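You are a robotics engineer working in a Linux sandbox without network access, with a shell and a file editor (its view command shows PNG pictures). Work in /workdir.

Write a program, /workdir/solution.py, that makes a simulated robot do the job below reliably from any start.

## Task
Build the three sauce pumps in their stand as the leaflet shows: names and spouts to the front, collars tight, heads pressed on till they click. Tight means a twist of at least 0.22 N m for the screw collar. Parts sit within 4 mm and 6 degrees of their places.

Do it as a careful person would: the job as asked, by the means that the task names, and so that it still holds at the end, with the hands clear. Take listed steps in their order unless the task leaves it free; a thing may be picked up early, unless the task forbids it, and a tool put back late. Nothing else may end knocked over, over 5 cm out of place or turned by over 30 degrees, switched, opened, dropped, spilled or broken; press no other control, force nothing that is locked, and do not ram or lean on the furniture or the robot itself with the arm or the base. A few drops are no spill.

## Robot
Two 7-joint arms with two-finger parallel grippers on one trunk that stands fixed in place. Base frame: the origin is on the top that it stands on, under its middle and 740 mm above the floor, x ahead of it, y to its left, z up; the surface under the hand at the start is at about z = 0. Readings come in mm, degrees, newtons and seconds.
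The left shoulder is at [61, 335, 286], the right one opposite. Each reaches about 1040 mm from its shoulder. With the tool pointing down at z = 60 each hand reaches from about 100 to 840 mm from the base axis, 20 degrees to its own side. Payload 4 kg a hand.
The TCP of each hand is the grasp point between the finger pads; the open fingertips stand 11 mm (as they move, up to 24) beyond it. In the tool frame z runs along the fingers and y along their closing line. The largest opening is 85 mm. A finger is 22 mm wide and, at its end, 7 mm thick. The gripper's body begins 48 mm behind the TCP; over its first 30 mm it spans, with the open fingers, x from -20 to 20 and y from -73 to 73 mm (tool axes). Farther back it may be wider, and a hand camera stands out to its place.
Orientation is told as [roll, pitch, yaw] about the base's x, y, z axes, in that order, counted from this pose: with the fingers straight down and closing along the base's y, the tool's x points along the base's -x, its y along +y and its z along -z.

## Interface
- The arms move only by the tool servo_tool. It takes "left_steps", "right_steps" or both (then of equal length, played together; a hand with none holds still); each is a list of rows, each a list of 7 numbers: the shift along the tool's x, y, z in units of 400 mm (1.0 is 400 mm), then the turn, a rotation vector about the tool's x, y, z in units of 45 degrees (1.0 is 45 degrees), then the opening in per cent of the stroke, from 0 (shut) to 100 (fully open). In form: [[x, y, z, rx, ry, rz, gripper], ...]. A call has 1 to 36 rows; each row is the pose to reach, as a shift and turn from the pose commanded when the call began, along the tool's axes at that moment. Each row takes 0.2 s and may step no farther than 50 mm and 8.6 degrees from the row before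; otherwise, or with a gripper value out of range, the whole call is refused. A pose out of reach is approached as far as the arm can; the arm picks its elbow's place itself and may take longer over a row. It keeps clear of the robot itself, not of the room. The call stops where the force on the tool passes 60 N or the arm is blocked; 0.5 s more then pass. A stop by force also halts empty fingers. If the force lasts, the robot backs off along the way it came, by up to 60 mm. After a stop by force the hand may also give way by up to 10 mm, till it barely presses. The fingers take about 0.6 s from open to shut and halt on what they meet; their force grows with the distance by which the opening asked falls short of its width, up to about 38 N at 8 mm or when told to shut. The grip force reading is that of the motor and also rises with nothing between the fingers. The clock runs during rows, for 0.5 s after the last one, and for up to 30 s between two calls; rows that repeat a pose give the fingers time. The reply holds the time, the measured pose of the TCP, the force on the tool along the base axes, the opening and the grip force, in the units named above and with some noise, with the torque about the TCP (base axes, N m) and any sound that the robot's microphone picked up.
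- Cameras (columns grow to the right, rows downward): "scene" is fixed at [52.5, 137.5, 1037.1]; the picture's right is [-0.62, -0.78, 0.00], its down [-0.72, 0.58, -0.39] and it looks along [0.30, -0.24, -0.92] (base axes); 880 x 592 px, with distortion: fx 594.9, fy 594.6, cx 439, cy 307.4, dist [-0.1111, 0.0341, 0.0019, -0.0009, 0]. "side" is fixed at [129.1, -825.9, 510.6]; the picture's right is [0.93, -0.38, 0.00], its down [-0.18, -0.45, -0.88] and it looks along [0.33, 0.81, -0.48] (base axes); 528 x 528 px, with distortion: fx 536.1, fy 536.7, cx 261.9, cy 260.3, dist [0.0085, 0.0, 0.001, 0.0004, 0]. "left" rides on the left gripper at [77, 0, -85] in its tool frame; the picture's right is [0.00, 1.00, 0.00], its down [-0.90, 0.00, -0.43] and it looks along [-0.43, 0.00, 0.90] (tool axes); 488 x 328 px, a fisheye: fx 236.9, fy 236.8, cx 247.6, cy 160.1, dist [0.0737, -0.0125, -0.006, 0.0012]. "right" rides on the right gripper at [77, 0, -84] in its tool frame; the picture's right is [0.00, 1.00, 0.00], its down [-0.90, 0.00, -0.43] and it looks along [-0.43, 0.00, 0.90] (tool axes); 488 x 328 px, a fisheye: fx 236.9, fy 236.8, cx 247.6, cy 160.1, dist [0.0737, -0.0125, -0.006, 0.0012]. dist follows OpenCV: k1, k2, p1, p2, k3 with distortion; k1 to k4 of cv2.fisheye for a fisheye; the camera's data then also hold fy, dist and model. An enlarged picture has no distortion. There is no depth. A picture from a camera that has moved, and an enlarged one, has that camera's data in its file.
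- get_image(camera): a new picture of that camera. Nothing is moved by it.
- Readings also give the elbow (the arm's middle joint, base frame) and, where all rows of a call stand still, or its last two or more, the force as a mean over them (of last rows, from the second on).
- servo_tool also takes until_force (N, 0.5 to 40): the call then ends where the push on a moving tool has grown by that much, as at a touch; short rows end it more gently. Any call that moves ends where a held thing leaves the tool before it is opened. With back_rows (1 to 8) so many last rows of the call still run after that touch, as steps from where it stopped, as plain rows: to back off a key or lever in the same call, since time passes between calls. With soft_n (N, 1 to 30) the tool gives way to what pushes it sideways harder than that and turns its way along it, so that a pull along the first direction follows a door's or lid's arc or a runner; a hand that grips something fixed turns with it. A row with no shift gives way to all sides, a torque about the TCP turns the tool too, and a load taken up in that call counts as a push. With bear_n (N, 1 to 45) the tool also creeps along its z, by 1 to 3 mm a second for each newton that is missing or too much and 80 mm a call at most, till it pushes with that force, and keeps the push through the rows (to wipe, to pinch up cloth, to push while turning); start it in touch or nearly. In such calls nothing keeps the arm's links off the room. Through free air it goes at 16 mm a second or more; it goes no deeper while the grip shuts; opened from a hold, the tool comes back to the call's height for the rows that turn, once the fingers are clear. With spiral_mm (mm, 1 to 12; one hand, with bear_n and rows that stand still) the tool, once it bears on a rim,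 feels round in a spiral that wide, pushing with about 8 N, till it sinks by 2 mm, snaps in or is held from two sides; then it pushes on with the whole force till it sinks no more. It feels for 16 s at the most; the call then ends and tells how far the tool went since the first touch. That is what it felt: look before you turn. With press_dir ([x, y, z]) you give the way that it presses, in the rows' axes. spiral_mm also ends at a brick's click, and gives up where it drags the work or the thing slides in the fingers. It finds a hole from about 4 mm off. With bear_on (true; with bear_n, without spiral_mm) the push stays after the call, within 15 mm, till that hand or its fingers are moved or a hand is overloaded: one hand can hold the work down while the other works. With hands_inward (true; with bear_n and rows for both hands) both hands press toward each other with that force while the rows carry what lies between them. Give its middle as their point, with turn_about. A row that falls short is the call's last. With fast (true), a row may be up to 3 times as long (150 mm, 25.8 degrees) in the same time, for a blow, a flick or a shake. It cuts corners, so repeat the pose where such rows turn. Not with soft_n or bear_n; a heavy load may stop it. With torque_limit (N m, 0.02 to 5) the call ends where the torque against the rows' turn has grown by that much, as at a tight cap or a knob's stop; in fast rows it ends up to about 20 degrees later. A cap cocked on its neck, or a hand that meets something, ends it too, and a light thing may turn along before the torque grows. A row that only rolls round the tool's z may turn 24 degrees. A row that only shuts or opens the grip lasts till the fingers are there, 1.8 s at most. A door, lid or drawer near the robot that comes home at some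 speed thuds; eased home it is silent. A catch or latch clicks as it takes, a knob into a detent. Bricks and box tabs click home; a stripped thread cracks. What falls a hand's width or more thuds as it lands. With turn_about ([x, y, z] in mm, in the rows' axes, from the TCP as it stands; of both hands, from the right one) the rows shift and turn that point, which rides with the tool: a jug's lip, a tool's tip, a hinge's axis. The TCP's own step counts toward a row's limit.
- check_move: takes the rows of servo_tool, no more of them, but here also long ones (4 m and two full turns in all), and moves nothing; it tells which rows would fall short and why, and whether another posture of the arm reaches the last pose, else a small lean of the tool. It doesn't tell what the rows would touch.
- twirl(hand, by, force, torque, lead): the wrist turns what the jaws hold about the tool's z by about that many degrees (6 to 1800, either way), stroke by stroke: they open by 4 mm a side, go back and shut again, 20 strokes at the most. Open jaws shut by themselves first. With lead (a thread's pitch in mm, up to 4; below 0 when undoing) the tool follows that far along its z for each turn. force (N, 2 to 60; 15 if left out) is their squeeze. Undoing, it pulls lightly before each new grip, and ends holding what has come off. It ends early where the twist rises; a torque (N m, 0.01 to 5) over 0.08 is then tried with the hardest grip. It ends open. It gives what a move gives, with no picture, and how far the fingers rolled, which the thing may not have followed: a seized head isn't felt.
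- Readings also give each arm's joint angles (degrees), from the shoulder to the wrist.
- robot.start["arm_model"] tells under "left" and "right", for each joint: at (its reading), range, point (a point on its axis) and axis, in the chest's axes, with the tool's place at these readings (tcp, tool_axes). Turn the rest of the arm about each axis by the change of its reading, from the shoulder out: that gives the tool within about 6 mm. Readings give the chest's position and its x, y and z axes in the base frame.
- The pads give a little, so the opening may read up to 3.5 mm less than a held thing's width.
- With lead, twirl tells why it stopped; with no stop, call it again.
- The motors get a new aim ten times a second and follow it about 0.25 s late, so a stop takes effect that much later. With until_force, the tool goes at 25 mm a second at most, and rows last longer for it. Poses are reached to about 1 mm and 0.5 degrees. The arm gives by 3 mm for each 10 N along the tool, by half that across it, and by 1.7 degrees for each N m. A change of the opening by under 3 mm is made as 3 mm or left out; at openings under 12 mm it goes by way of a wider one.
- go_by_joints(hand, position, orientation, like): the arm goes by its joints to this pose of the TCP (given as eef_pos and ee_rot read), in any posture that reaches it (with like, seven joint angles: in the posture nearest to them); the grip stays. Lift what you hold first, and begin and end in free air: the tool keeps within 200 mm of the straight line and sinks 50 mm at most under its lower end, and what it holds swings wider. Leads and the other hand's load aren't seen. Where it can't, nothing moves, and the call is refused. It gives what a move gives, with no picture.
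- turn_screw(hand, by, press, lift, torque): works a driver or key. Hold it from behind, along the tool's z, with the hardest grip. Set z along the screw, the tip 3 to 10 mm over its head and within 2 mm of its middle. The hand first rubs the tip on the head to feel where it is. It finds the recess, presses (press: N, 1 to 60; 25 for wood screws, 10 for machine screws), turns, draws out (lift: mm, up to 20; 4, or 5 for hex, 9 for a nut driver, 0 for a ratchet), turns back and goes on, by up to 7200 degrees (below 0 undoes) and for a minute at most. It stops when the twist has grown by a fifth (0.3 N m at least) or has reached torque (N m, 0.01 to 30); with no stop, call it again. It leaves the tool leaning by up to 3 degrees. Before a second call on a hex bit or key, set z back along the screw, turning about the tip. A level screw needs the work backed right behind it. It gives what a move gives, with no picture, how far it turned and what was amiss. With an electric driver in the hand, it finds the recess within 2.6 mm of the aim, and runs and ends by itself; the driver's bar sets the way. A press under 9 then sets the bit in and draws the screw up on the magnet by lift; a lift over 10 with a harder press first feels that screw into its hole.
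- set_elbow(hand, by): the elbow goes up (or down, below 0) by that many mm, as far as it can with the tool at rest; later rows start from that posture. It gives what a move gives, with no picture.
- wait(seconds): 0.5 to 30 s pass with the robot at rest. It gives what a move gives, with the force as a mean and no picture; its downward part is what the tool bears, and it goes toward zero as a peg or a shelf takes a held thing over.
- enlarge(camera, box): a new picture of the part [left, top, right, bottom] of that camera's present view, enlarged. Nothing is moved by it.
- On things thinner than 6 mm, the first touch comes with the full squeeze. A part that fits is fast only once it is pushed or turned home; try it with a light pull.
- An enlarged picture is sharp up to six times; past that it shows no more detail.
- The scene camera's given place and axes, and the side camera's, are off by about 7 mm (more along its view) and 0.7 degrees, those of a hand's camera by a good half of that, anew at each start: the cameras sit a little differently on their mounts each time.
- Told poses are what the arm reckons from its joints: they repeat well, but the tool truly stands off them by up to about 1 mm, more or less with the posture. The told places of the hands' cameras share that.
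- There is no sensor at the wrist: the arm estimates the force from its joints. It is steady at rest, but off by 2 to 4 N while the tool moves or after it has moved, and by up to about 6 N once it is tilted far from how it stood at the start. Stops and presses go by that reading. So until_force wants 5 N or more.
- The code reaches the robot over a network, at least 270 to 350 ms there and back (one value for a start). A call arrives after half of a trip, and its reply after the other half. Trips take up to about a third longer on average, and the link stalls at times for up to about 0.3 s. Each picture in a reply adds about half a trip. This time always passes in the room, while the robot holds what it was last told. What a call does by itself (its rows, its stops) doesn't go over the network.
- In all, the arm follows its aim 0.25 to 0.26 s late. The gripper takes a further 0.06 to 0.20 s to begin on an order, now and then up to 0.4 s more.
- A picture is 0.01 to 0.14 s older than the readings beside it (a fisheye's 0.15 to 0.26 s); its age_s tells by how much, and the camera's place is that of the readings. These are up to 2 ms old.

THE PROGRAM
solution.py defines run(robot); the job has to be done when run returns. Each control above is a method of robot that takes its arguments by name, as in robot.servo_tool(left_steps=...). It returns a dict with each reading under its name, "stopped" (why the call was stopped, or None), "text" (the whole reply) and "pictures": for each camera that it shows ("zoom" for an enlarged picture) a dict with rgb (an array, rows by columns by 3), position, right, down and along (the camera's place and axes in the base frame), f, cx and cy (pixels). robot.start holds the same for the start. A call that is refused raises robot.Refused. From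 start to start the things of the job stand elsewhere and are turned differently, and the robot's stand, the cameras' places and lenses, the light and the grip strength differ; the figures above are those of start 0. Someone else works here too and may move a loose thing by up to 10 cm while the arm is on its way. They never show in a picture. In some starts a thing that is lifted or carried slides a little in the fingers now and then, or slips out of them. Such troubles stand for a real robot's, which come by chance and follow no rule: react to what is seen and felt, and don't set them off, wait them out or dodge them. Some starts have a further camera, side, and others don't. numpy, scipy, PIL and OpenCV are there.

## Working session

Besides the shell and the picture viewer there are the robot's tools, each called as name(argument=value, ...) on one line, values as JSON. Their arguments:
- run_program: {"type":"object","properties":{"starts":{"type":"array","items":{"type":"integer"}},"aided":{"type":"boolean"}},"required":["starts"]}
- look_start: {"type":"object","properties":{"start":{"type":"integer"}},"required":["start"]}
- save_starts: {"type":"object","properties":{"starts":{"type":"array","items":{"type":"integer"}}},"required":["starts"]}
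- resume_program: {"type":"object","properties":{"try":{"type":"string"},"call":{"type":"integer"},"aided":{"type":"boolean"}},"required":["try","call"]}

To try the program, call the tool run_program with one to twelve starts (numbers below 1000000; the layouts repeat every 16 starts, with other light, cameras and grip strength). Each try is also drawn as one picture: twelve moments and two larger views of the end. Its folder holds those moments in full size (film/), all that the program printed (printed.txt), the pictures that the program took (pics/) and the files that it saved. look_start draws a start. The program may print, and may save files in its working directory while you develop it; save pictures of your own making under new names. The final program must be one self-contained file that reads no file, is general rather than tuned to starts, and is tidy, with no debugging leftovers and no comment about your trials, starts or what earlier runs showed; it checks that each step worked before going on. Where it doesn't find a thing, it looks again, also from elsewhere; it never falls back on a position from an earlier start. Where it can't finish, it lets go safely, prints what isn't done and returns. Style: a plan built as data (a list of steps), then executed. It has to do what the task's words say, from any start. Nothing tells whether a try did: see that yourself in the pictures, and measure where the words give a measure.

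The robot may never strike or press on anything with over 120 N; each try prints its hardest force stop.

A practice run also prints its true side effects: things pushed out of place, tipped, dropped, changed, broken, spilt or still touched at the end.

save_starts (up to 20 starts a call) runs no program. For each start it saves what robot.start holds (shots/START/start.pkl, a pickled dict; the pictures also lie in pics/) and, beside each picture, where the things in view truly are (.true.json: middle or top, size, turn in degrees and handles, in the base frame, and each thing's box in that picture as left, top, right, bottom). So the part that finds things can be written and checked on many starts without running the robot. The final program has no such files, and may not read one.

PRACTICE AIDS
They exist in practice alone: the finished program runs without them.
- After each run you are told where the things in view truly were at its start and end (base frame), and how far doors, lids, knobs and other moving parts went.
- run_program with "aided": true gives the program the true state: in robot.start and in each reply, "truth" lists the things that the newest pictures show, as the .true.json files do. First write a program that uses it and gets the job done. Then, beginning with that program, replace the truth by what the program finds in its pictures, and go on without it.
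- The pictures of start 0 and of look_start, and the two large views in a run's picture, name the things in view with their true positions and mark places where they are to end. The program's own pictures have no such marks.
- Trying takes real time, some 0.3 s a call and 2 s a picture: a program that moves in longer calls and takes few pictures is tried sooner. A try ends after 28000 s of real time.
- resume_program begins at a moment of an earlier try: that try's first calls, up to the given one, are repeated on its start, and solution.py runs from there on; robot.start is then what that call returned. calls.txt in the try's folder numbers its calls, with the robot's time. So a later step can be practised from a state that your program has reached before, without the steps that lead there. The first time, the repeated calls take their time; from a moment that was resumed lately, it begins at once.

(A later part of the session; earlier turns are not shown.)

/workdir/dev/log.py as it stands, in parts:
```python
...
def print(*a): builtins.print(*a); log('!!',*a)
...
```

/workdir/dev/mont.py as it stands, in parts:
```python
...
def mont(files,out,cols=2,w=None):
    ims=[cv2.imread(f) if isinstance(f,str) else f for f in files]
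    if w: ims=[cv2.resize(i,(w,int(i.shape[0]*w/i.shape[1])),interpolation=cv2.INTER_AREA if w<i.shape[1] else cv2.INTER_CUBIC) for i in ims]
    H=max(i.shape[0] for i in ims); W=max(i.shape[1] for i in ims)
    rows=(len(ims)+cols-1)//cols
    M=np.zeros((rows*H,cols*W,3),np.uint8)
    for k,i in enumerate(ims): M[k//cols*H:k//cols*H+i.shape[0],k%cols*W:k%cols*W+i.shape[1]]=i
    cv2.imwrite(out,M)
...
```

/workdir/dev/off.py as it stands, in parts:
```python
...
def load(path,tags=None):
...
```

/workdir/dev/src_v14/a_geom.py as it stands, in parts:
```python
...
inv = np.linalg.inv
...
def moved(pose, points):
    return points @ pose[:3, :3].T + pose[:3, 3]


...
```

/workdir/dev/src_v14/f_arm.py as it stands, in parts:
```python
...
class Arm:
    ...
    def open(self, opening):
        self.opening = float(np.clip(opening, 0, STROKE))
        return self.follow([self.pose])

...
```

run_program(starts=[155,156,157,158,159,160,161,162])

```text
start 155: the program ran to its end; ended at 1658 s after 704 calls; force stops 0; side effects: none; picture: runs/043_start155/film.png
truly, at the start (base frame, mm): pump stand middle [418.0, -26.0, 13.0], turned -88.0 degrees; steak crock middle [242.0, 370.0, 39.0], turned 150.0 degrees; pump barrel middle [277.0, -286.0, 45.0], turned -161.0 degrees; pump plunger middle [345.0, -291.0, 30.0], turned -88.0 degrees; chili crock middle [376.0, 191.0, 39.0], turned -114.0 degrees; pump barrel middle [620.0, -363.0, 45.0], turned -63.0 degrees; pump plunger middle [411.0, -288.0, 30.0], turned -88.0 degrees; mustard crock middle [478.0, 168.0, 39.0], turned 83.0 degrees; pump barrel middle [601.0, -277.0, 45.0], turned -66.0 degrees; pump plunger middle [477.0, -286.0, 30.0], turned -88.0 degrees; drip pan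 middle [172.0, -51.0, 9.0], turned -62.0 degrees; screw collar middle [432.0, 293.0, 9.0], turned -38.0 degrees; pump head middle [273.0, -202.0, 11.0], turned -85.0 degrees; screw collar middle [188.0, 126.0, 9.0], turned -66.0 degrees; pump head middle [399.0, -211.0, 11.0], turned -96.0 degrees; screw collar middle [258.0, 266.0, 9.0], turned -75.0 degrees
truly, at the end (base frame, mm): pump stand middle [418.0, -26.0, 13.0], turned -88.0 degrees; steak crock middle [441.0, 62.0, 47.0], turned -87.0 degrees; pump barrel middle [442.0, 62.0, 63.0], turned 144.0 degrees; pump plunger middle [446.0, -113.0, 113.0], turned -134.0 degrees; chili crock middle [443.0, -25.0, 47.0], turned -88.0 degrees; pump barrel middle [446.0, -113.0, 63.0], turned 65.0 degrees; pump plunger middle [441.0, 61.0, 113.0], turned -134.0 degrees; mustard crock middle [447.0, -113.0, 47.0], turned -88.0 degrees; pump barrel middle [444.0, -25.0, 63.0], turned 72.0 degrees; pump plunger middle [443.0, -24.0, 113.0], turned -148.0 degrees; drip pan middle [378.0, -27.0, 15.0], turned 92.0 degrees; screw collar middle [443.0, -25.0, 84.0], turned 152.0 degrees; pump head middle [422.0, -114.0, 141.0], turned -88.0 degrees; screw collar middle [441.0, 62.0, 84.0], turned 73.0 degrees; pump head middle [417.0, 61.0, 141.0], turned -88.0 degrees; screw collar middle [447.0, -113.0, 84.0], turned -129.0 degrees
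steak crock: it slipped from the fingers
mustard barrel: it slipped from the fingers
All three pumps are built.

start 156: the program ran to its end; ended at 3935 s after 1287 calls; force stops 0; side effects: none; picture: runs/043_start156/film.png
truly, at the start (base frame, mm): pump stand middle [404.0, -123.0, 13.0], turned -91.0 degrees; steak crock middle [471.0, 214.0, 39.0], turned -117.0 degrees; pump barrel middle [204.0, -170.0, 45.0], turned -77.0 degrees; pump plunger middle [386.0, -391.0, 30.0], turned -84.0 degrees; chili crock middle [178.0, -36.0, 39.0], turned -11.0 degrees; pump barrel middle [544.0, -511.0, 45.0], turned -72.0 degrees; pump plunger middle [451.0, -384.0, 30.0], turned -84.0 degrees; mustard crock middle [590.0, 202.0, 39.0], turned 23.0 degrees; pump barrel middle [214.0, -427.0, 45.0], turned -156.0 degrees; pump plunger middle [517.0, -376.0, 30.0], turned -84.0 degrees; drip pan middle [288.0, -106.0, 9.0], turned -92.0 degrees; screw collar middle [413.0, 102.0, 9.0], turned 113.0 degrees; pump head middle [236.0, -285.0, 11.0], turned -114.0 degrees; screw collar middle [236.0, 80.0, 9.0], turned -93.0 degrees; pump head middle [380.0, -294.0, 11.0], turned -92.0 degrees; screw collar middle [320.0, 127.0, 9.0], turned 56.0 degrees
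truly, at the end (base frame, mm): pump stand middle [404.0, -123.0, 13.0], turned -91.0 degrees; steak crock middle [432.0, -35.0, 47.0], turned -90.0 degrees; pump barrel middle [431.0, -35.0, 63.0], turned -107.0 degrees; pump plunger middle [430.0, -123.0, 113.0], turned 29.0 degrees; chili crock middle [430.0, -123.0, 47.0], turned -90.0 degrees; pump barrel middle [429.0, -211.0, 63.0], turned -161.0 degrees; pump plunger middle [431.0, -35.0, 114.0], turned 45.0 degrees; mustard crock middle [429.0, -211.0, 47.0], turned -89.0 degrees; pump barrel middle [429.0, -123.0, 63.0], turned -159.0 degrees; pump plunger middle [430.0, -211.0, 113.0], turned 14.0 degrees; drip pan middle [288.0, -106.0, 9.0], turned -92.0 degrees; screw collar middle [432.0, -35.0, 84.0], turned 28.0 degrees; pump head middle [236.0, -285.0, 11.0], turned -114.0 degrees; screw collar middle [430.0, -123.0, 84.0], turned 152.0 degrees; pump head middle [476.0, -305.0, 19.0], turned -105.0 degrees; screw collar middle [429.0, -211.0, 84.0], turned -75.0 degrees
moving a head aside: it slipped from the fingers
moving a head aside: it is nowhere to be seen
moving a head aside: it is nowhere to be seen
moving a head aside: it is nowhere to be seen
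moving a head aside: it is nowhere to be seen
moving a head aside: it is nowhere to be seen
moving a head aside: it is nowhere to be seen
moving a head aside: it is nowhere to be seen
steak head: it is nowhere to be seen
steak head: it is nowhere to be seen
steak head: it is nowhere to be seen
steak head: it is nowhere to be seen
steak head: it is nowhere to be seen
steak head: it is nowhere to be seen
steak head: it is nowhere to be seen
steak head: it is nowhere to be seen
Not done: steak head, chili head, mustard head, drip pan

start 157: the program ran to its end; ended at 1324 s after 601 calls; force stops 0; side effects: none; picture: runs/043_start157/film.png
truly, at the start (base frame, mm): pump stand middle [432.0, -211.0, 13.0], turned -92.0 degrees; steak crock middle [227.0, 171.0, 39.0], turned -98.0 degrees; pump barrel middle [241.0, -504.0, 45.0], turned 144.0 degrees; pump plunger middle [353.0, -455.0, 30.0], turned -102.0 degrees; chili crock middle [180.0, 45.0, 39.0], turned -127.0 degrees; pump barrel middle [555.0, -499.0, 45.0], turned -99.0 degrees; pump plunger middle [418.0, -469.0, 30.0], turned -102.0 degrees; mustard crock middle [550.0, 92.0, 39.0], turned 6.0 degrees; pump barrel middle [640.0, -524.0, 45.0], turned -11.0 degrees; pump plunger middle [482.0, -483.0, 30.0], turned -102.0 degrees; drip pan middle [187.0, -185.0, 9.0], turned -67.0 degrees; screw collar middle [447.0, 1.0, 9.0], turned -66.0 degrees; pump head middle [226.0, -352.0, 11.0], turned -101.0 degrees; screw collar middle [351.0, -15.0, 9.0], turned 164.0 degrees; pump head middle [403.0, -395.0, 11.0], turned -104.0 degrees; screw collar middle [403.0, 116.0, 9.0], turned -125.0 degrees
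truly, at the end (base frame, mm): pump stand middle [432.0, -211.0, 13.0], turned -92.0 degrees; steak crock middle [461.0, -125.0, 47.0], turned -92.0 degrees; pump barrel middle [459.0, -213.0, 63.0], turned 121.0 degrees; pump plunger middle [460.0, -124.0, 113.0], turned -138.0 degrees; chili crock middle [458.0, -213.0, 47.0], turned -91.0 degrees; pump barrel middle [460.0, -125.0, 63.0], turned -136.0 degrees; pump plunger middle [459.0, -213.0, 113.0], turned 13.0 degrees; mustard crock middle [454.0, -301.0, 47.0], turned -91.0 degrees; pump barrel middle [454.0, -300.0, 63.0], turned 122.0 degrees; pump plunger middle [454.0, -300.0, 113.0], turned -33.0 degrees; drip pan middle [392.0, -210.0, 15.0], turned 88.0 degrees; screw collar middle [458.0, -213.0, 84.0], turned -170.0 degrees; pump head middle [430.0, -299.0, 141.0], turned -93.0 degrees; screw collar middle [461.0, -125.0, 84.0], turned -60.0 degrees; pump head middle [437.0, -123.0, 141.0], turned -93.0 degrees; screw collar middle [454.0, -301.0, 84.0], turned 116.0 degrees
All three pumps are built.

start 158: the program ran to its end; ended at 1404 s after 634 calls; force stops 0; side effects: none; picture: runs/043_start158/film.png
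truly, at the start (base frame, mm): pump stand middle [393.0, -519.0, 13.0], turned -94.0 degrees; steak crock middle [603.0, -147.0, 39.0], turned 10.0 degrees; pump barrel middle [237.0, -868.0, 45.0], turned -32.0 degrees; pump plunger middle [385.0, -776.0, 30.0], turned -87.0 degrees; chili crock middle [234.0, -172.0, 39.0], turned -105.0 degrees; pump barrel middle [302.0, -818.0, 45.0], turned 92.0 degrees; pump plunger middle [451.0, -773.0, 30.0], turned -87.0 degrees; mustard crock middle [473.0, -263.0, 39.0], turned -56.0 degrees; pump barrel middle [213.0, -733.0, 45.0], turned 129.0 degrees; pump plunger middle [516.0, -770.0, 30.0], turned -87.0 degrees; drip pan middle [190.0, -527.0, 9.0], turned -119.0 degrees; screw collar middle [387.0, -225.0, 9.0], turned -94.0 degrees; pump head middle [307.0, -706.0, 11.0], turned -103.0 degrees; screw collar middle [297.0, -320.0, 9.0], turned -63.0 degrees; pump head middle [409.0, -695.0, 11.0], turned -88.0 degrees; screw collar middle [221.0, -309.0, 9.0], turned -104.0 degrees
truly, at the end (base frame, mm): pump stand middle [393.0, -519.0, 13.0], turned -94.0 degrees; steak crock middle [425.0, -434.0, 47.0], turned -95.0 degrees; pump barrel middle [413.0, -609.0, 63.0], turned -109.0 degrees; pump plunger middle [425.0, -434.0, 113.0], turned -20.0 degrees; chili crock middle [420.0, -522.0, 47.0], turned -93.0 degrees; pump barrel middle [420.0, -521.0, 63.0], turned 89.0 degrees; pump plunger middle [420.0, -521.0, 113.0], turned -34.0 degrees; mustard crock middle [413.0, -609.0, 47.0], turned -93.0 degrees; pump barrel middle [425.0, -434.0, 63.0], turned 109.0 degrees; pump plunger middle [413.0, -608.0, 113.0], turned -169.0 degrees; drip pan middle [353.0, -515.0, 15.0], turned -94.0 degrees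; screw collar middle [413.0, -609.0, 84.0], turned 29.0 degrees; pump head middle [396.0, -519.0, 141.0], turned -95.0 degrees; screw collar middle [425.0, -434.0, 84.0], turned 42.0 degrees; pump head middle [401.0, -433.0, 141.0], turned -94.0 degrees; screw collar middle [420.0, -522.0, 84.0], turned -28.0 degrees
All three pumps are built.

start 159: the program ran to its end; ended at 1526 s after 635 calls; force stops 0; side effects: none; picture: runs/043_start159/film.png
truly, at the start (base frame, mm): pump stand middle [435.0, 35.0, 13.0], turned -97.0 degrees; steak crock middle [508.0, 300.0, 39.0], turned 38.0 degrees; pump barrel middle [284.0, -266.0, 45.0], turned -28.0 degrees; pump plunger middle [375.0, -266.0, 30.0], turned -98.0 degrees; chili crock middle [218.0, 96.0, 39.0], turned 72.0 degrees; pump barrel middle [595.0, -302.0, 45.0], turned -130.0 degrees; pump plunger middle [440.0, -275.0, 30.0], turned -98.0 degrees; mustard crock middle [206.0, 317.0, 39.0], turned -151.0 degrees; pump barrel middle [438.0, -404.0, 45.0], turned 160.0 degrees; pump plunger middle [506.0, -284.0, 30.0], turned -98.0 degrees; drip pan middle [202.0, -90.0, 9.0], turned -174.0 degrees; screw collar middle [410.0, 231.0, 9.0], turned -66.0 degrees; pump head middle [228.0, -157.0, 11.0], turned -87.0 degrees; screw collar middle [246.0, 193.0, 9.0], turned -75.0 degrees; pump head middle [388.0, -198.0, 11.0], turned -109.0 degrees; screw collar middle [331.0, 273.0, 9.0], turned -57.0 degrees
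truly, at the end (base frame, mm): pump stand middle [435.0, 35.0, 13.0], turned -97.0 degrees; steak crock middle [472.0, 118.0, 47.0], turned -97.0 degrees; pump barrel middle [472.0, 119.0, 63.0], turned -66.0 degrees; pump plunger middle [472.0, 119.0, 113.0], turned -8.0 degrees; chili crock middle [462.0, 32.0, 47.0], turned -97.0 degrees; pump barrel middle [462.0, 33.0, 63.0], turned 148.0 degrees; pump plunger middle [462.0, 32.0, 113.0], turned 38.0 degrees; mustard crock middle [451.0, -56.0, 47.0], turned -96.0 degrees; pump barrel middle [450.0, -55.0, 63.0], turned 109.0 degrees; pump plunger middle [450.0, -55.0, 113.0], turned 37.0 degrees; drip pan middle [396.0, 40.0, 15.0], turned 83.0 degrees; screw collar middle [472.0, 118.0, 84.0], turned -142.0 degrees; pump head middle [427.0, -52.0, 141.0], turned -98.0 degrees; screw collar middle [462.0, 32.0, 84.0], turned -51.0 degrees; pump head middle [449.0, 121.0, 141.0], turned -96.0 degrees; screw collar middle [451.0, -56.0, 84.0], turned -120.0 degrees
mustard crock: its name can't be made out where it stood
All three pumps are built.

start 160: the program ran to its end; ended at 1432 s after 625 calls; force stops 0; side effects: none; picture: runs/043_start160/film.png
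truly, at the start (base frame, mm): pump stand middle [452.0, -25.0, 13.0], turned -90.0 degrees; steak crock middle [512.0, 288.0, 39.0], turned 87.0 degrees; pump barrel middle [637.0, -300.0, 45.0], turned 135.0 degrees; pump plunger middle [263.0, -255.0, 30.0], turned -103.0 degrees; chili crock middle [494.0, 170.0, 39.0], turned 82.0 degrees; pump barrel middle [214.0, -397.0, 45.0], turned -54.0 degrees; pump plunger middle [327.0, -270.0, 30.0], turned -103.0 degrees; mustard crock middle [424.0, 379.0, 39.0], turned -153.0 degrees; pump barrel middle [554.0, -322.0, 45.0], turned -178.0 degrees; pump plunger middle [391.0, -286.0, 30.0], turned -103.0 degrees; drip pan middle [180.0, -39.0, 9.0], turned -121.0 degrees; screw collar middle [394.0, 187.0, 9.0], turned 70.0 degrees; pump head middle [325.0, -140.0, 11.0], turned -86.0 degrees; screw collar middle [255.0, 160.0, 9.0], turned -68.0 degrees; pump head middle [401.0, -202.0, 11.0], turned -88.0 degrees; screw collar middle [308.0, 319.0, 9.0], turned -147.0 degrees
truly, at the end (base frame, mm): pump stand middle [452.0, -25.0, 13.0], turned -90.0 degrees; steak crock middle [479.0, 64.0, 47.0], turned -90.0 degrees; pump barrel middle [479.0, -24.0, 63.0], turned 44.0 degrees; pump plunger middle [477.0, -113.0, 113.0], turned -121.0 degrees; chili crock middle [478.0, -25.0, 47.0], turned -90.0 degrees; pump barrel middle [477.0, -113.0, 63.0], turned -64.0 degrees; pump plunger middle [479.0, -24.0, 113.0], turned -106.0 degrees; mustard crock middle [478.0, -113.0, 47.0], turned -90.0 degrees; pump barrel middle [479.0, 64.0, 63.0], turned 120.0 degrees; pump plunger middle [480.0, 64.0, 113.0], turned 44.0 degrees; drip pan middle [414.0, -23.0, 15.0], turned 90.0 degrees; screw collar middle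 [479.0, 64.0, 84.0], turned 14.0 degrees; pump head middle [456.0, 64.0, 141.0], turned -89.0 degrees; screw collar middle [478.0, -25.0, 84.0], turned 149.0 degrees; pump head middle [455.0, -24.0, 141.0], turned -90.0 degrees; screw collar middle [478.0, -113.0, 84.0], turned 171.0 degrees
All three pumps are built.

start 161: the program ran to its end; ended at 1490 s after 635 calls; force stops 0; side effects: none; picture: runs/043_start161/film.png
truly, at the start (base frame, mm): pump stand middle [414.0, -355.0, 13.0], turned 90.0 degrees; steak crock middle [472.0, -163.0, 39.0], turned -30.0 degrees; pump barrel middle [201.0, -782.0, 45.0], turned 117.0 degrees; pump plunger middle [359.0, -695.0, 30.0], turned -90.0 degrees; chili crock middle [615.0, -105.0, 39.0], turned -2.0 degrees; pump barrel middle [560.0, -684.0, 45.0], turned -79.0 degrees; pump plunger middle [425.0, -695.0, 30.0], turned -90.0 degrees; mustard crock middle [480.0, -37.0, 39.0], turned 7.0 degrees; pump barrel middle [244.0, -626.0, 45.0], turned -131.0 degrees; pump plunger middle [491.0, -694.0, 30.0], turned -90.0 degrees; drip pan middle [145.0, -463.0, 9.0], turned -155.0 degrees; screw collar middle [384.0, -125.0, 9.0], turned -73.0 degrees; pump head middle [320.0, -555.0, 11.0], turned 164.0 degrees; screw collar middle [304.0, -247.0, 9.0], turned 88.0 degrees; pump head middle [399.0, -574.0, 11.0], turned -108.0 degrees; screw collar middle [228.0, -148.0, 9.0], turned -53.0 degrees
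truly, at the end (base frame, mm): pump stand middle [414.0, -355.0, 13.0], turned 90.0 degrees; steak crock middle [388.0, -443.0, 47.0], turned 91.0 degrees; pump barrel middle [388.0, -267.0, 63.0], turned 72.0 degrees; pump plunger middle [388.0, -355.0, 113.0], turned -1.0 degrees; chili crock middle [388.0, -355.0, 47.0], turned 91.0 degrees; pump barrel middle [388.0, -355.0, 63.0], turned -175.0 degrees; pump plunger middle [387.0, -443.0, 113.0], turned -15.0 degrees; mustard crock middle [388.0, -267.0, 47.0], turned 90.0 degrees; pump barrel middle [387.0, -443.0, 63.0], turned 34.0 degrees; pump plunger middle [388.0, -267.0, 113.0], turned -165.0 degrees; drip pan middle [451.0, -355.0, 15.0], turned 90.0 degrees; screw collar middle [388.0, -355.0, 84.0], turned -173.0 degrees; pump head middle [412.0, -355.0, 141.0], turned 90.0 degrees; screw collar middle [388.0, -443.0, 84.0], turned -131.0 degrees; pump head middle [411.0, -443.0, 141.0], turned 90.0 degrees; screw collar middle [388.0, -267.0, 84.0], turned 97.0 degrees
drip pan: it is not where it was
All three pumps are built.

start 162: the program ran to its end; ended at 1519 s after 652 calls; force stops 0; side effects: none; picture: runs/043_start162/film.png
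truly, at the start (base frame, mm): pump stand middle [454.0, -32.0, 13.0], turned -88.0 degrees; steak crock middle [382.0, 345.0, 39.0], turned 70.0 degrees; pump barrel middle [229.0, -153.0, 45.0], turned 167.0 degrees; pump plunger middle [367.0, -275.0, 30.0], turned -83.0 degrees; chili crock middle [313.0, 79.0, 39.0], turned -63.0 degrees; pump barrel middle [607.0, -299.0, 45.0], turned 168.0 degrees; pump plunger middle [433.0, -267.0, 30.0], turned -83.0 degrees; mustard crock middle [427.0, 177.0, 39.0], turned 149.0 degrees; pump barrel middle [604.0, -370.0, 45.0], turned -39.0 degrees; pump plunger middle [498.0, -258.0, 30.0], turned -83.0 degrees; drip pan middle [151.0, 41.0, 9.0], turned 94.0 degrees; screw collar middle [461.0, 267.0, 9.0], turned 96.0 degrees; pump head middle [311.0, -136.0, 11.0], turned -106.0 degrees; screw collar middle [323.0, 209.0, 9.0], turned 33.0 degrees; pump head middle [388.0, -203.0, 11.0], turned -97.0 degrees; screw collar middle [240.0, 249.0, 9.0], turned -84.0 degrees
truly, at the end (base frame, mm): pump stand middle [453.0, -32.0, 13.0], turned -88.0 degrees; steak crock middle [475.0, 57.0, 47.0], turned -87.0 degrees; pump barrel middle [475.0, 57.0, 63.0], turned 107.0 degrees; pump plunger middle [482.0, -119.0, 113.0], turned 33.0 degrees; chili crock middle [479.0, -32.0, 47.0], turned -88.0 degrees; pump barrel middle [480.0, -32.0, 63.0], turned 79.0 degrees; pump plunger middle [480.0, -31.0, 113.0], turned 32.0 degrees; mustard crock middle [483.0, -119.0, 47.0], turned -87.0 degrees; pump barrel middle [482.0, -119.0, 63.0], turned -126.0 degrees; pump plunger middle [475.0, 56.0, 113.0], turned -13.0 degrees; drip pan middle [415.0, -32.0, 15.0], turned -88.0 degrees; screw collar middle [479.0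, -32.0, 84.0], turned 69.0 degrees; pump head middle [451.0, 55.0, 141.0], turned -88.0 degrees; screw collar middle [475.0, 57.0, 84.0], turned 130.0 degrees; pump head middle [456.0, -32.0, 141.0], turned -89.0 degrees; screw collar middle [483.0, -119.0, 84.0], turned 163.0 degrees
All three pumps are built.
```

```bash
cd /workdir; ls runs/043_start156 | head; ls runs/043_start156/pics | wc -l; ls runs/043_start156/pics | head -120 | tr '\n' ' '; ls runs/043_start156/film; sed -n 85,135p runs/043_start156/calls.txt | cut -c1-200
```

```text
calls.txt
film
film.png
pics
printed.txt
solution.py
1180
000_left.json 000_left.png 000_right.json 000_right.png 000_scene.json 000_scene.png 000_side.json 000_side.png 006_zoom.json 006_zoom.png 007_zoom.json 007_zoom.png 010_zoom.json 010_zoom.png 011_zoom.json 011_zoom.png 013_zoom.json 013_zoom.png 014_zoom.json 014_zoom.png 020_zoom.json 020_zoom.png 021_zoom.json 021_zoom.png 023_zoom.json 023_zoom.png 024_zoom.json 024_zoom.png 027_zoom.json 027_zoom.png 028_zoom.json 028_zoom.png 030_zoom.json 030_zoom.png 031_zoom.json 031_zoom.png 035_zoom.json 035_zoom.png 036_zoom.json 036_zoom.png 039_zoom.json 039_zoom.png 040_zoom.json 040_zoom.png 044_zoom.json 044_zoom.png 045_zoom.json 045_zoom.png 048_zoom.json 048_zoom.png 049_zoom.json 049_zoom.png 051_zoom.json 051_zoom.png 053_zoom.json 053_zoom.png 057_zoom.json 057_zoom.png 058_zoom.json 058_zoom.png 060_zoom.json 060_zoom.png 061_zoom.json 061_zoom.png 065_zoom.json 065_zoom.png 066_zoom.json 066_zoom.png 075_zoom.json 075_zoom.png 076_zoom.json 076_zoom.png 078_zoom.json 078_zoom.png 079_zoom.json 079_zoom.png 082_zoom.json 082_zoom.png 083_zoom.json 083_zoom.png 085_zoom.json 085_zoom.png 086_zoom.json 086_zoom.png 090_zoom.json 090_zoom.png 091_zoom.json 091_zoom.png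 093_zoom.json 093_zoom.png 094_zoom.json 094_zoom.png 098_zoom.json 098_zoom.png 1000_zoom.json 1000_zoom.png 1003_zoom.json 1003_zoom.png 1004_zoom.json 1004_zoom.png 1008_zoom.json 1008_zoom.png 1009_zoom.json 1009_zoom.png 100_zoom.json 100_zoom.png 1011_zoom.json 1011_zoom.png 1013_zoom.json 1013_zoom.png 1015_zoom.json 1015_zoom.png 1016_zoom.json 1016_zoom.png 1018_zoom.json 1018_zoom.png 1019_zoom.json 1019_zoom.png 1021_zoom.json 1021_zoom.png 00_0s.png
01_64s.png
02_126s.png
03_280s.png
04_513s.png
05_901s.png
06_1303s.png
07_1908s.png
08_2256s.png
09_2790s.png
10_3310s.png
11_3935s.png
85 215.2 s servo_tool
86 216.7 s servo_tool
87 218.8 s servo_tool
88 227.8 s servo_tool
89 229.2 s servo_tool
90 232.9 s servo_tool
91 233.3 s enlarge
92 234.1 s enlarge
93 237.7 s servo_tool
94 238.1 s enlarge
95 238.7 s enlarge
96 243.8 s servo_tool
97 244.2 s enlarge
98 244.9 s enlarge
99 280.2 s servo_tool
100 282.2 s servo_tool
101 282.6 s enlarge
102 283.2 s enlarge
103 286.9 s servo_tool
104 287.2 s enlarge
105 287.8 s enlarge
106 293.3 s servo_tool
107 293.8 s enlarge
108 294.4 s enlarge
109 329.3 s servo_tool
110 333.3 s servo_tool
111 335.0 s set_elbow
112 340.0 s servo_tool
113 340.4 s enlarge
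114 340.9 s enlarge
115 343.6 s servo_tool
116 344.0 s enlarge
117 344.6 s enlarge
118 347.4 s servo_tool
119 347.9 s enlarge
120 348.4 s enlarge
121 351.3 s servo_tool
122 354.3 s servo_tool
123 355.8 s set_elbow
124 356.2 s enlarge
125 356.8 s enlarge
126 360.1 s servo_tool
127 362.0 s servo_tool
128 362.4 s enlarge
129 363.1 s enlarge
130 366.4 s servo_tool
131 366.7 s enlarge
132 367.3 s enlarge
133 369.8 s servo_tool
134 370.2 s enlarge
135 370.8 s enlarge
```

View /workdir/runs/043_start156/film.png

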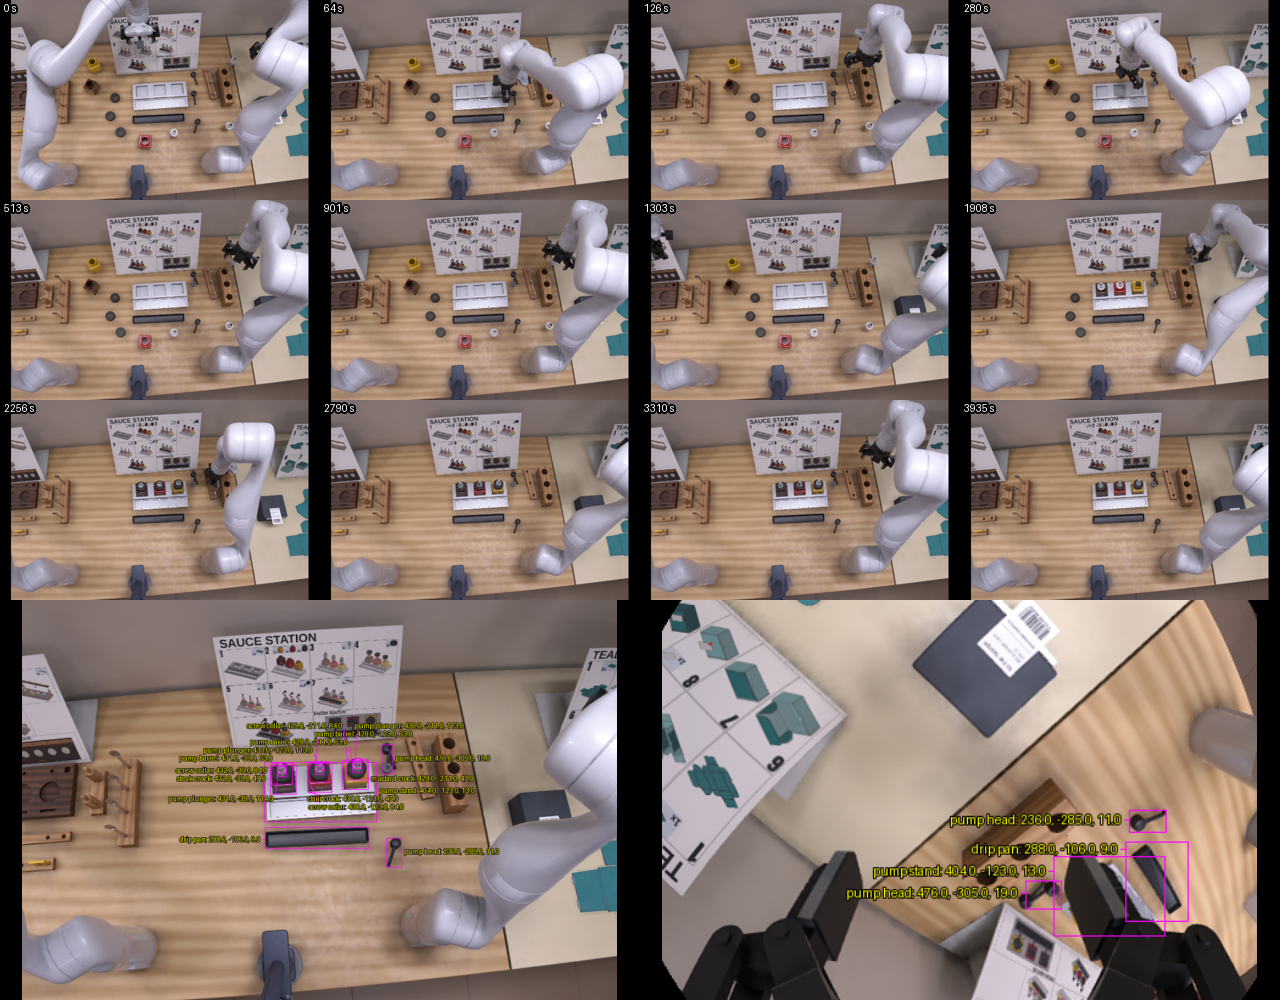

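```bash
cd /workdir/dev; cat mont.py; sed -n 66,90p ../runs/043_start156/calls.txt | tr '\n' ';'; python3 - <<'E'
import glob,cv2,json,re,numpy as np
from mont import mont
fs=sorted(glob.glob('../runs/043_start156/pics/*_zoom.png'),key=lambda f:int(re.findall(r'(\d+)_zoom',f)[0]))
ims=[]
for f in fs:
    n=int(re.findall(r'(\d+)_zoom',f)[0])
    if 135<n<215:
        im=cv2.resize(cv2.imread(f),(220,220)); cv2.putText(im,str(n),(3,14),0,0.5,(0,255,255),1); ims.append(im)
ims=ims[:40]
while len(ims)%8: ims.append(ims[0]*0)
cv2.imwrite('o.png',np.vstack([np.hstack(ims[i:i+8]) for i in range(0,len(ims),8)]))
print(open(fs[50].replace('png','json')).read())
E
```

```text
import sys, cv2, numpy as np
def mont(files,out,cols=2,w=None):
    ims=[cv2.imread(f) if isinstance(f,str) else f for f in files]
    if w: ims=[cv2.resize(i,(w,int(i.shape[0]*w/i.shape[1])),interpolation=cv2.INTER_AREA if w<i.shape[1] else cv2.INTER_CUBIC) for i in ims]
    H=max(i.shape[0] for i in ims); W=max(i.shape[1] for i in ims)
    rows=(len(ims)+cols-1)//cols
    M=np.zeros((rows*H,cols*W,3),np.uint8)
    for k,i in enumerate(ims): M[k//cols*H:k//cols*H+i.shape[0],k%cols*W:k%cols*W+i.shape[1]]=i
    cv2.imwrite(out,M)
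if __name__=='__main__':
    mont(sys.argv[4:],sys.argv[1],int(sys.argv[2]),int(sys.argv[3]) or None)
66 150.6 s enlarge;67 151.1 s enlarge;68 154.7 s servo_tool;69 155.1 s enlarge;70 155.8 s enlarge;71 159.0 s servo_tool;72 160.8 s set_elbow;73 161.3 s enlarge;74 161.9 s enlarge;75 164.9 s servo_tool;76 165.3 s enlarge;77 165.9 s enlarge;78 201.4 s servo_tool;79 205.2 s servo_tool;80 205.6 s enlarge;81 207.6 s servo_tool;82 208.1 s enlarge;83 211.6 s servo_tool;84 212.6 s servo_tool;85 215.2 s servo_tool;86 216.7 s servo_tool;87 218.8 s servo_tool;88 227.8 s servo_tool;89 229.2 s servo_tool;90 232.9 s servo_tool;{"position": [392.5, -199.1, 314.6], "right": [-0.9879, 0.1551, 0.0017], "down": [0.1408, 0.8915, 0.4305], "along": [0.0653, 0.4256, -0.9026], "f": 321.0, "cx": 437.3, "cy": 340.6, "age_s": 0.165}
```

View /workdir/dev/o.png

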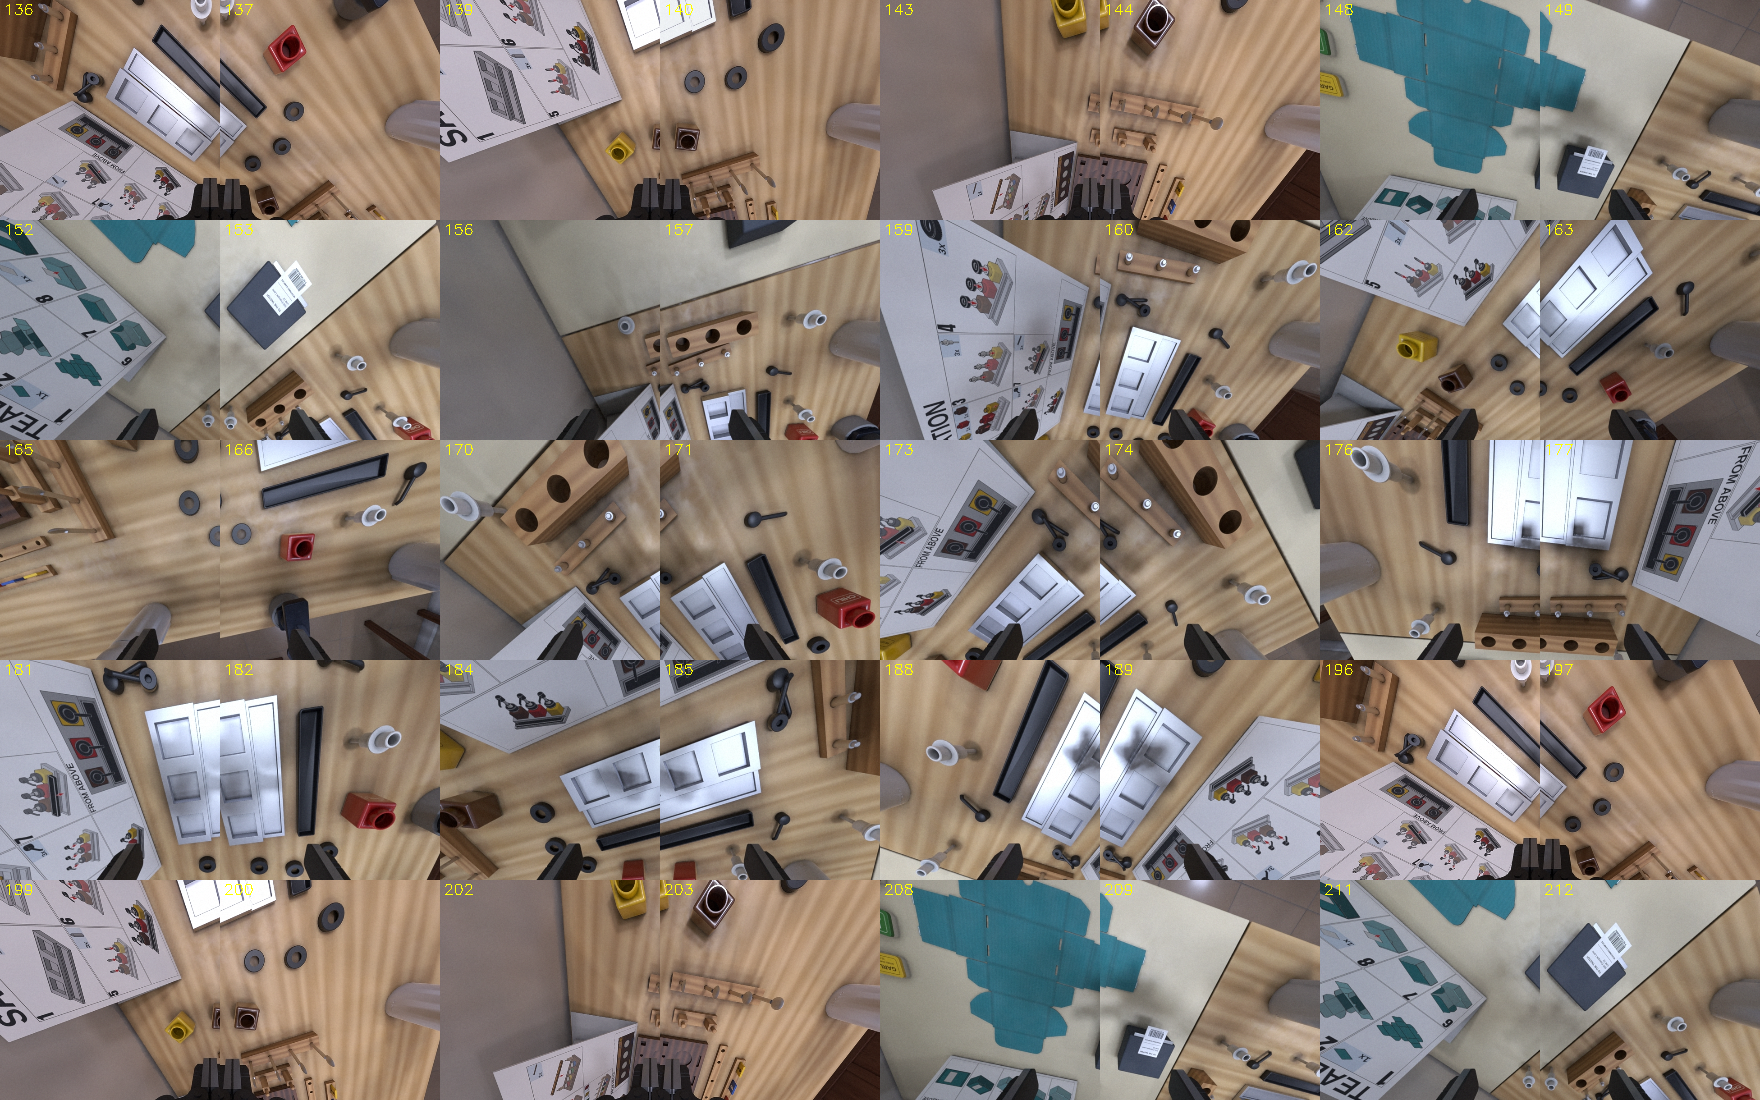

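```bash
cd /workdir/dev; cat > t121.py <<'E'
from off import *
import json,re
def zoom(run,n):
    f=f'/workdir/runs/{run}/pics/{n:03d}_zoom'
    p=json.load(open(f+'.json')); p['rgb']=cv2.imread(f+'.png')[:,:,::-1].copy(); return p
def nums(run): return sorted(int(re.findall(r'(\d+)_zoom',f)[0]) for f in glob.glob(f'/workdir/runs/{run}/pics/*_zoom.png'))
def crop(p,c,r,size=290):
    T=np.eye(4); T[:3]=np.array([p[k] for k in ('right','down','along','position')]).T
    l=moved(inv(T),np.array(c,float)); u=l[:2]/l[2]*p['f']+[p['cx'],p['cy']]; s=r/l[2]*p['f']
    if l[2]<20 or not(0<u[0]<p['rgb'].shape[1] and 0<u[1]<p['rgb'].shape[0]): return None
    k=size/2/s; M=np.array([[k,0,size/2-k*u[0]],[0,k,size/2-k*u[1]]])
    im=cv2.warpAffine(p['rgb'][:,:,::-1],M,(size,size),flags=cv2.INTER_CUBIC)
    return np.uint8(255*(im/255)**0.7)
if __name__=='__main__':
    ims=[]
    for n in nums('043_start156'):
        if 44<n<135:
            im=crop(zoom('043_start156',n),[460,-300,10],70)
            if im is not None: cv2.putText(im,str(n),(3,14),0,0.5,(0,255,255),1); ims.append(im)
    print(len(ims)); mont(ims[-24:],'o.png',6)
E
python3 t121.py
```

```text
18
```

View /workdir/dev/o.png

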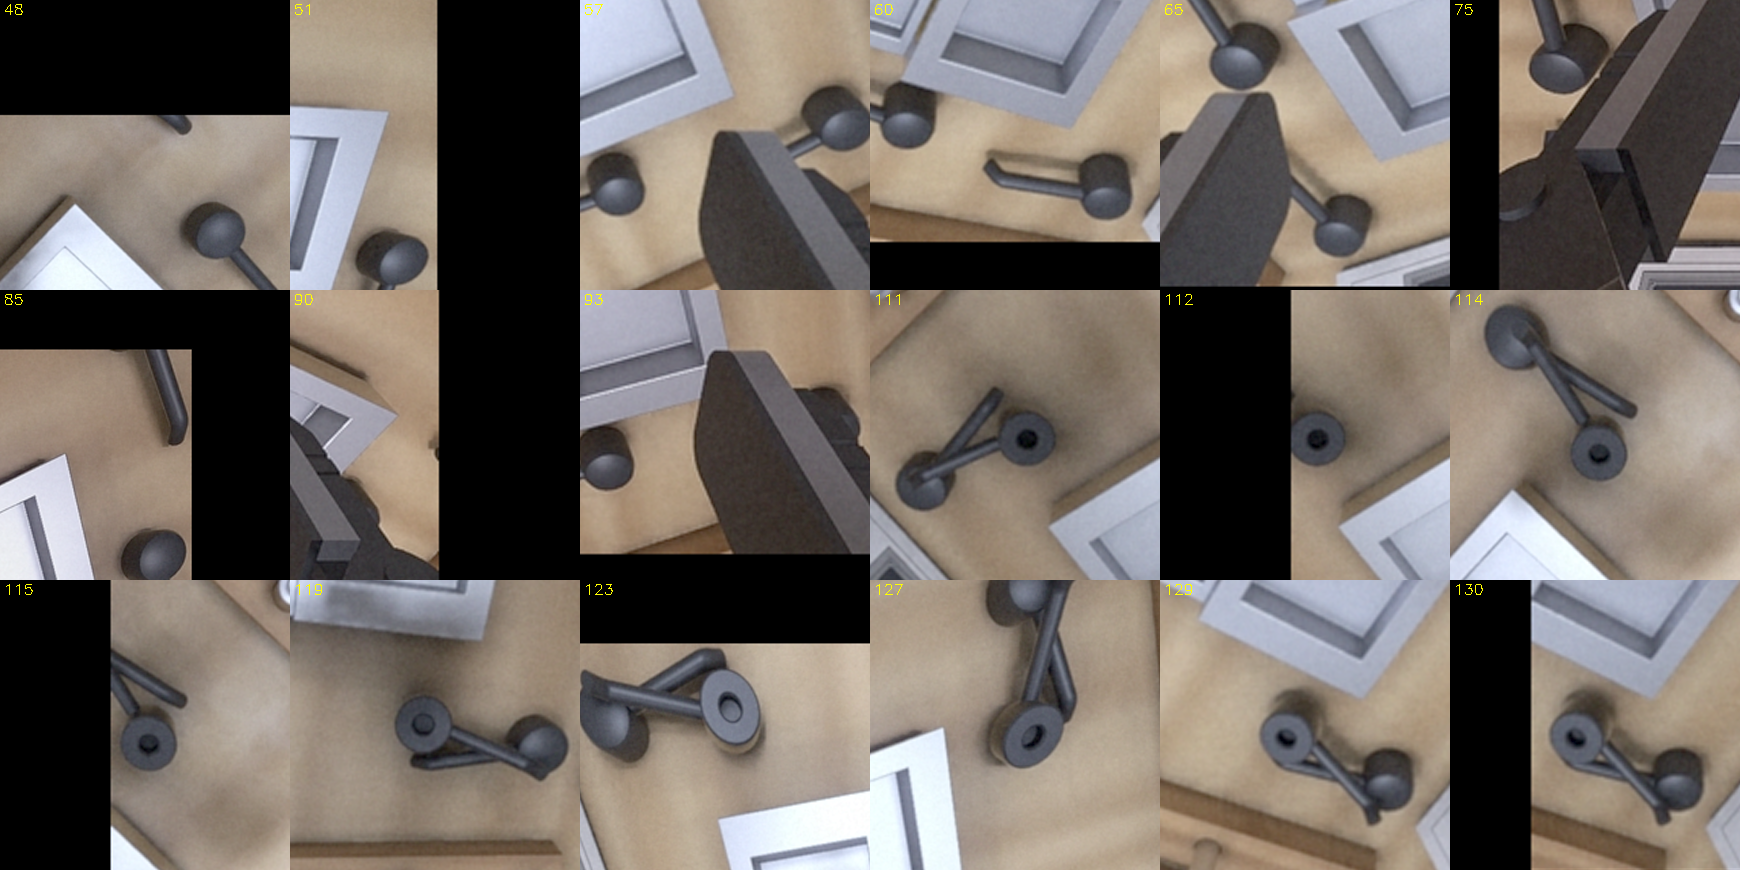

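```bash
cd /workdir/dev; cat offjob.py | head -50; cat t90.py | head -70; python3 - <<'E'
from t121 import *
R='043_start156'
for n in nums(R):
    if 34<n<170:
        p=zoom(R,n); print(n,np.round(p['position']),round(p['f']),p['rgb'].shape[:2],end=' | ')
E
```

```text
from off import *
class A: pass
def offjob(kit,work=None):
    job=Job.__new__(Job); job.kit=kit; job.worktop=np.vstack([p.cloud(100) for p in work or kit]); job.tried=[]; job.arms=[]; job.parts={}
    for s in ('left','right'):
        a=A(); a.side=s; a.load=None; a.pose=around(s,PARKING[s],420,320); job.arms.append(a)
    def carry(part,way):
        t0,t1=part.pose@way.grasp,way.goal@way.grasp
        print('   carry',way.arm.side,'w',way.width,'cost %.0f'%way.cost,'tool lean %.0f -> %.0f'%(180-lean_of(t0),180-lean_of(t1)),'to',way.goal[:3,3].round(),'lean %.0f'%lean_of(way.goal))
        part.pose=way.goal
        if abs(t1[2,1])>0.5:
            loc=frame(*way.goal[:2,3],yaw=yaw_of(way.goal))
            part.pose=loc if lean_of(way.goal)<50 else loc@RESTS['head'][1 if way.goal[2,1]>0 else 2]
    job.carry=carry
    return job
"""Planning check for parts that someone has moved by up to 10 cm."""
from off import *
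import collections
RUNS=['025_start112','037_start113','025_start114','025_start115','022_start100','022_start101','022_start102','022_start103','037_start104','022_start105','037_start122','022_start107','025_start108','025_start109','025_start110','037_start111']
if not os.path.exists('kits.pkl'):
    pickle.dump([[v for v in load2(r) if not v['tag'].startswith('survey')][0]['kit'] for r in RUNS],open('kits.pkl','wb'))
KITS=pickle.load(open('kits.pkl','rb'))
class FA:
    body=Arm.body
    def __init__(s,side): s.side=side; s.pose=around(side,PARKING[side],420,320); s.load=None; s.width=s.opening=STROKE
    def look(s,*a): return 1
class FJ(Job):
    def __init__(s,layout):
        s.arms=[FA('left'),FA('right')]; s.kit=[Part(k,T.copy(),0.5,n) for k,n,T in KITS[layout]]
        s.worktop=np.vstack([p.cloud(100) for p in s.kit]); s.parts={}; s.tried=[]; s.acts=[]; s.named=set(); s.fast=set()
    def go(s,arm,goal):
        if route(arm.side,arm.pose,goal,s.room(),arm.body,0,CRUISE,TRAVEL_STEP) is None: raise Blocked('no way')
    def carry(s,part,way): s.acts.append('carry' if part is s.target else 'clear'); part.pose=way.goal
    def take_stock(s,part): return False
    def seek(s,part): part.score=0.5
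    def nudge(s,part):
        before,after=s.room(),s.room(part)
        o=[(c,a,b) for arm in s.arms for c,a,b in pushes(arm.side,part,before,after) if c<np.inf]
        if not o: raise Setback('no push')
        _,a,b=min(o,key=lambda o:o[0]); part.pose=frame(*(b-a)[:2,3]*0.88)@part.pose; s.acts.append('nudge')
def case(layout,k,rng,T=None):
    j=FJ(layout)
    for s in PLAN[:k]: j.part_for(s).pose=j.seat(s)
    step=PLAN[k]; part=j.part_for(step); room=j.room(part); j.target=part; home=part.pose
    if T is not None: part.pose=T; return j,step,part
    if part.kind=='plunger' or part.pose[2,3]>4: return None
    for _ in range(40):
        part.pose=frame(yaw=rng.uniform(0,360))@frame(rng.uniform(50,100)); part.pose=frame(*part.pose[:2,3])@home
        c=part.cloud(6)*[1,1,0]+[0,0,2]
        if room.gap(c)>=8 and c[:,0].min()>20 and not lies_behind(part,j.kit[1]): return j,step,part
def check(j,step,part):
    nv=len(j.close_views(part))
    try:
        way=j.handy_way(part,lambda p:alike(p.kind,j.seat(step))); return nv,'ok',j.acts,way.cost
    except Setback as e: return nv,str(e),j.acts,0
if __name__=='__main__':
    w=int(sys.argv[1]); kinds=sys.argv[2].split(','); n=int(sys.argv[3]); tally=collections.Counter(); bad=[]
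    for layout in range(w,16,2):
        for k,s in enumerate(PLAN):
            for i in range(n if s.kind in kinds else 0):
                c=case(layout,k,np.random.default_rng([layout,k,i]))
                if not c: continue
                T=c[2].pose.copy(); nv,res,acts,cost=check(*c)
                tally[s.kind,nv,res,tuple(acts)]+=1
                if nv==0 or res!='ok': print(layout,k,i,s,T[:2,3].round(),round(yaw_of(T)),'views',nv,res,acts,flush=True); bad.append((layout,k,T))
    for k in sorted(tally): print(k,tally[k])
    pickle.dump(bad,open('bad%d.pkl'%w,'wb'))
35 [411. -88. 405.] 315 (488, 488) | 36 [411. -88. 405.] 327 (488, 488) | 39 [242.  56. 405.] 315 (488, 488) | 40 [242.  56. 405.] 327 (488, 488) | 44 [ 377. -300.  236.] 328 (488, 488) | 45 [ 377. -300.  236.] 909 (488, 488) | 48 [ 522. -277.  285.] 414 (488, 488) | 49 [ 522. -277.  285.] 1070 (488, 488) | 51 [ 452. -121.  236.] 274 (488, 488) | 53 [ 452. -121.  236.] 772 (488, 488) | 57 [435. -30. 305.] 370 (488, 488) | 58 [435. -30. 305.] 1015 (488, 488) | 60 [313.  48. 316.] 454 (488, 488) | 61 [313.  48. 315.] 1139 (488, 488) | 65 [277. -79. 305.] 382 (488, 488) | 66 [277. -79. 305.] 1030 (488, 488) | 75 [ 196. -112.  234.] 324 (488, 488) | 76 [ 196. -112.  234.] 903 (488, 488) | 78 [ 229. -257.  283.] 412 (488, 488) | 79 [ 229. -257.  283.] 1069 (488, 488) | 82 [ 380. -176.  232.] 269 (488, 488) | 83 [ 381. -176.  232.] 766 (488, 488) | 85 [ 472. -155.  303.] 372 (488, 488) | 86 [ 472. -155.  303.] 1016 (488, 488) | 90 [542. -29. 233.] 327 (488, 488) | 91 [542. -29. 233.] 908 (488, 488) | 93 [412.   1. 303.] 379 (488, 488) | 94 [413.   1. 303.] 1036 (488, 488) | 98 [ 327. -292.  169.] 877 (488, 488) | 100 [ 327. -294.  156.] 823 (488, 488) | 111 [ 354. -358.  314.] 321 (488, 488) | 112 [ 354.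 -358.  314.] 331 (488, 488) | 114 [ 454. -348.  315.] 321 (488, 488) | 115 [ 454. -348.  315.] 331 (488, 488) | 118 [ 390. -218.  316.] 321 (488, 488) | 119 [ 390. -218.  316.] 331 (488, 488) | 123 [ 392. -199.  315.] 321 (488, 488) | 124 [ 392. -199.  315.] 331 (488, 488) | 126 [ 476. -148.  314.] 321 (488, 488) | 127 [ 476. -148.  314.] 331 (488, 488) | 129 [364. -57. 314.] 321 (488, 488) | 130 [364. -57. 314.] 331 (488, 488) | 136 [298. -73. 402.] 315 (488, 488) | 137 [298. -73. 402.] 327 (488, 488) | 139 [466. 101. 403.] 315 (488, 488) | 140 [466. 101. 403.] 327 (488, 488) | 143 [525. 333. 404.] 315 (488, 488) | 144 [525. 333. 404.] 327 (488, 488) | 148 [ 105. -794.  404.] 315 (488, 488) | 149 [ 105. -794.  404.] 327 (488, 488) | 152 [ 332. -709.  405.] 315 (488, 488) | 153 [ 332. -709.  405.] 327 (488, 488) | 156 [ 484. -524.  406.] 315 (488, 488) | 157 [ 484. -524.  406.] 327 (488, 488) | 159 [ 522. -285.  405.] 315 (488, 488) | 160 [ 522. -285.  405.] 327 (488, 488) | 162 [440. -60. 406.] 315 (488, 488) | 163 [440. -60. 406.] 327 (488, 488) | 165 [253.  95. 406.] 315 (488, 488) | 166 [253.  95. 406.] 327 (488, 488) | 
```

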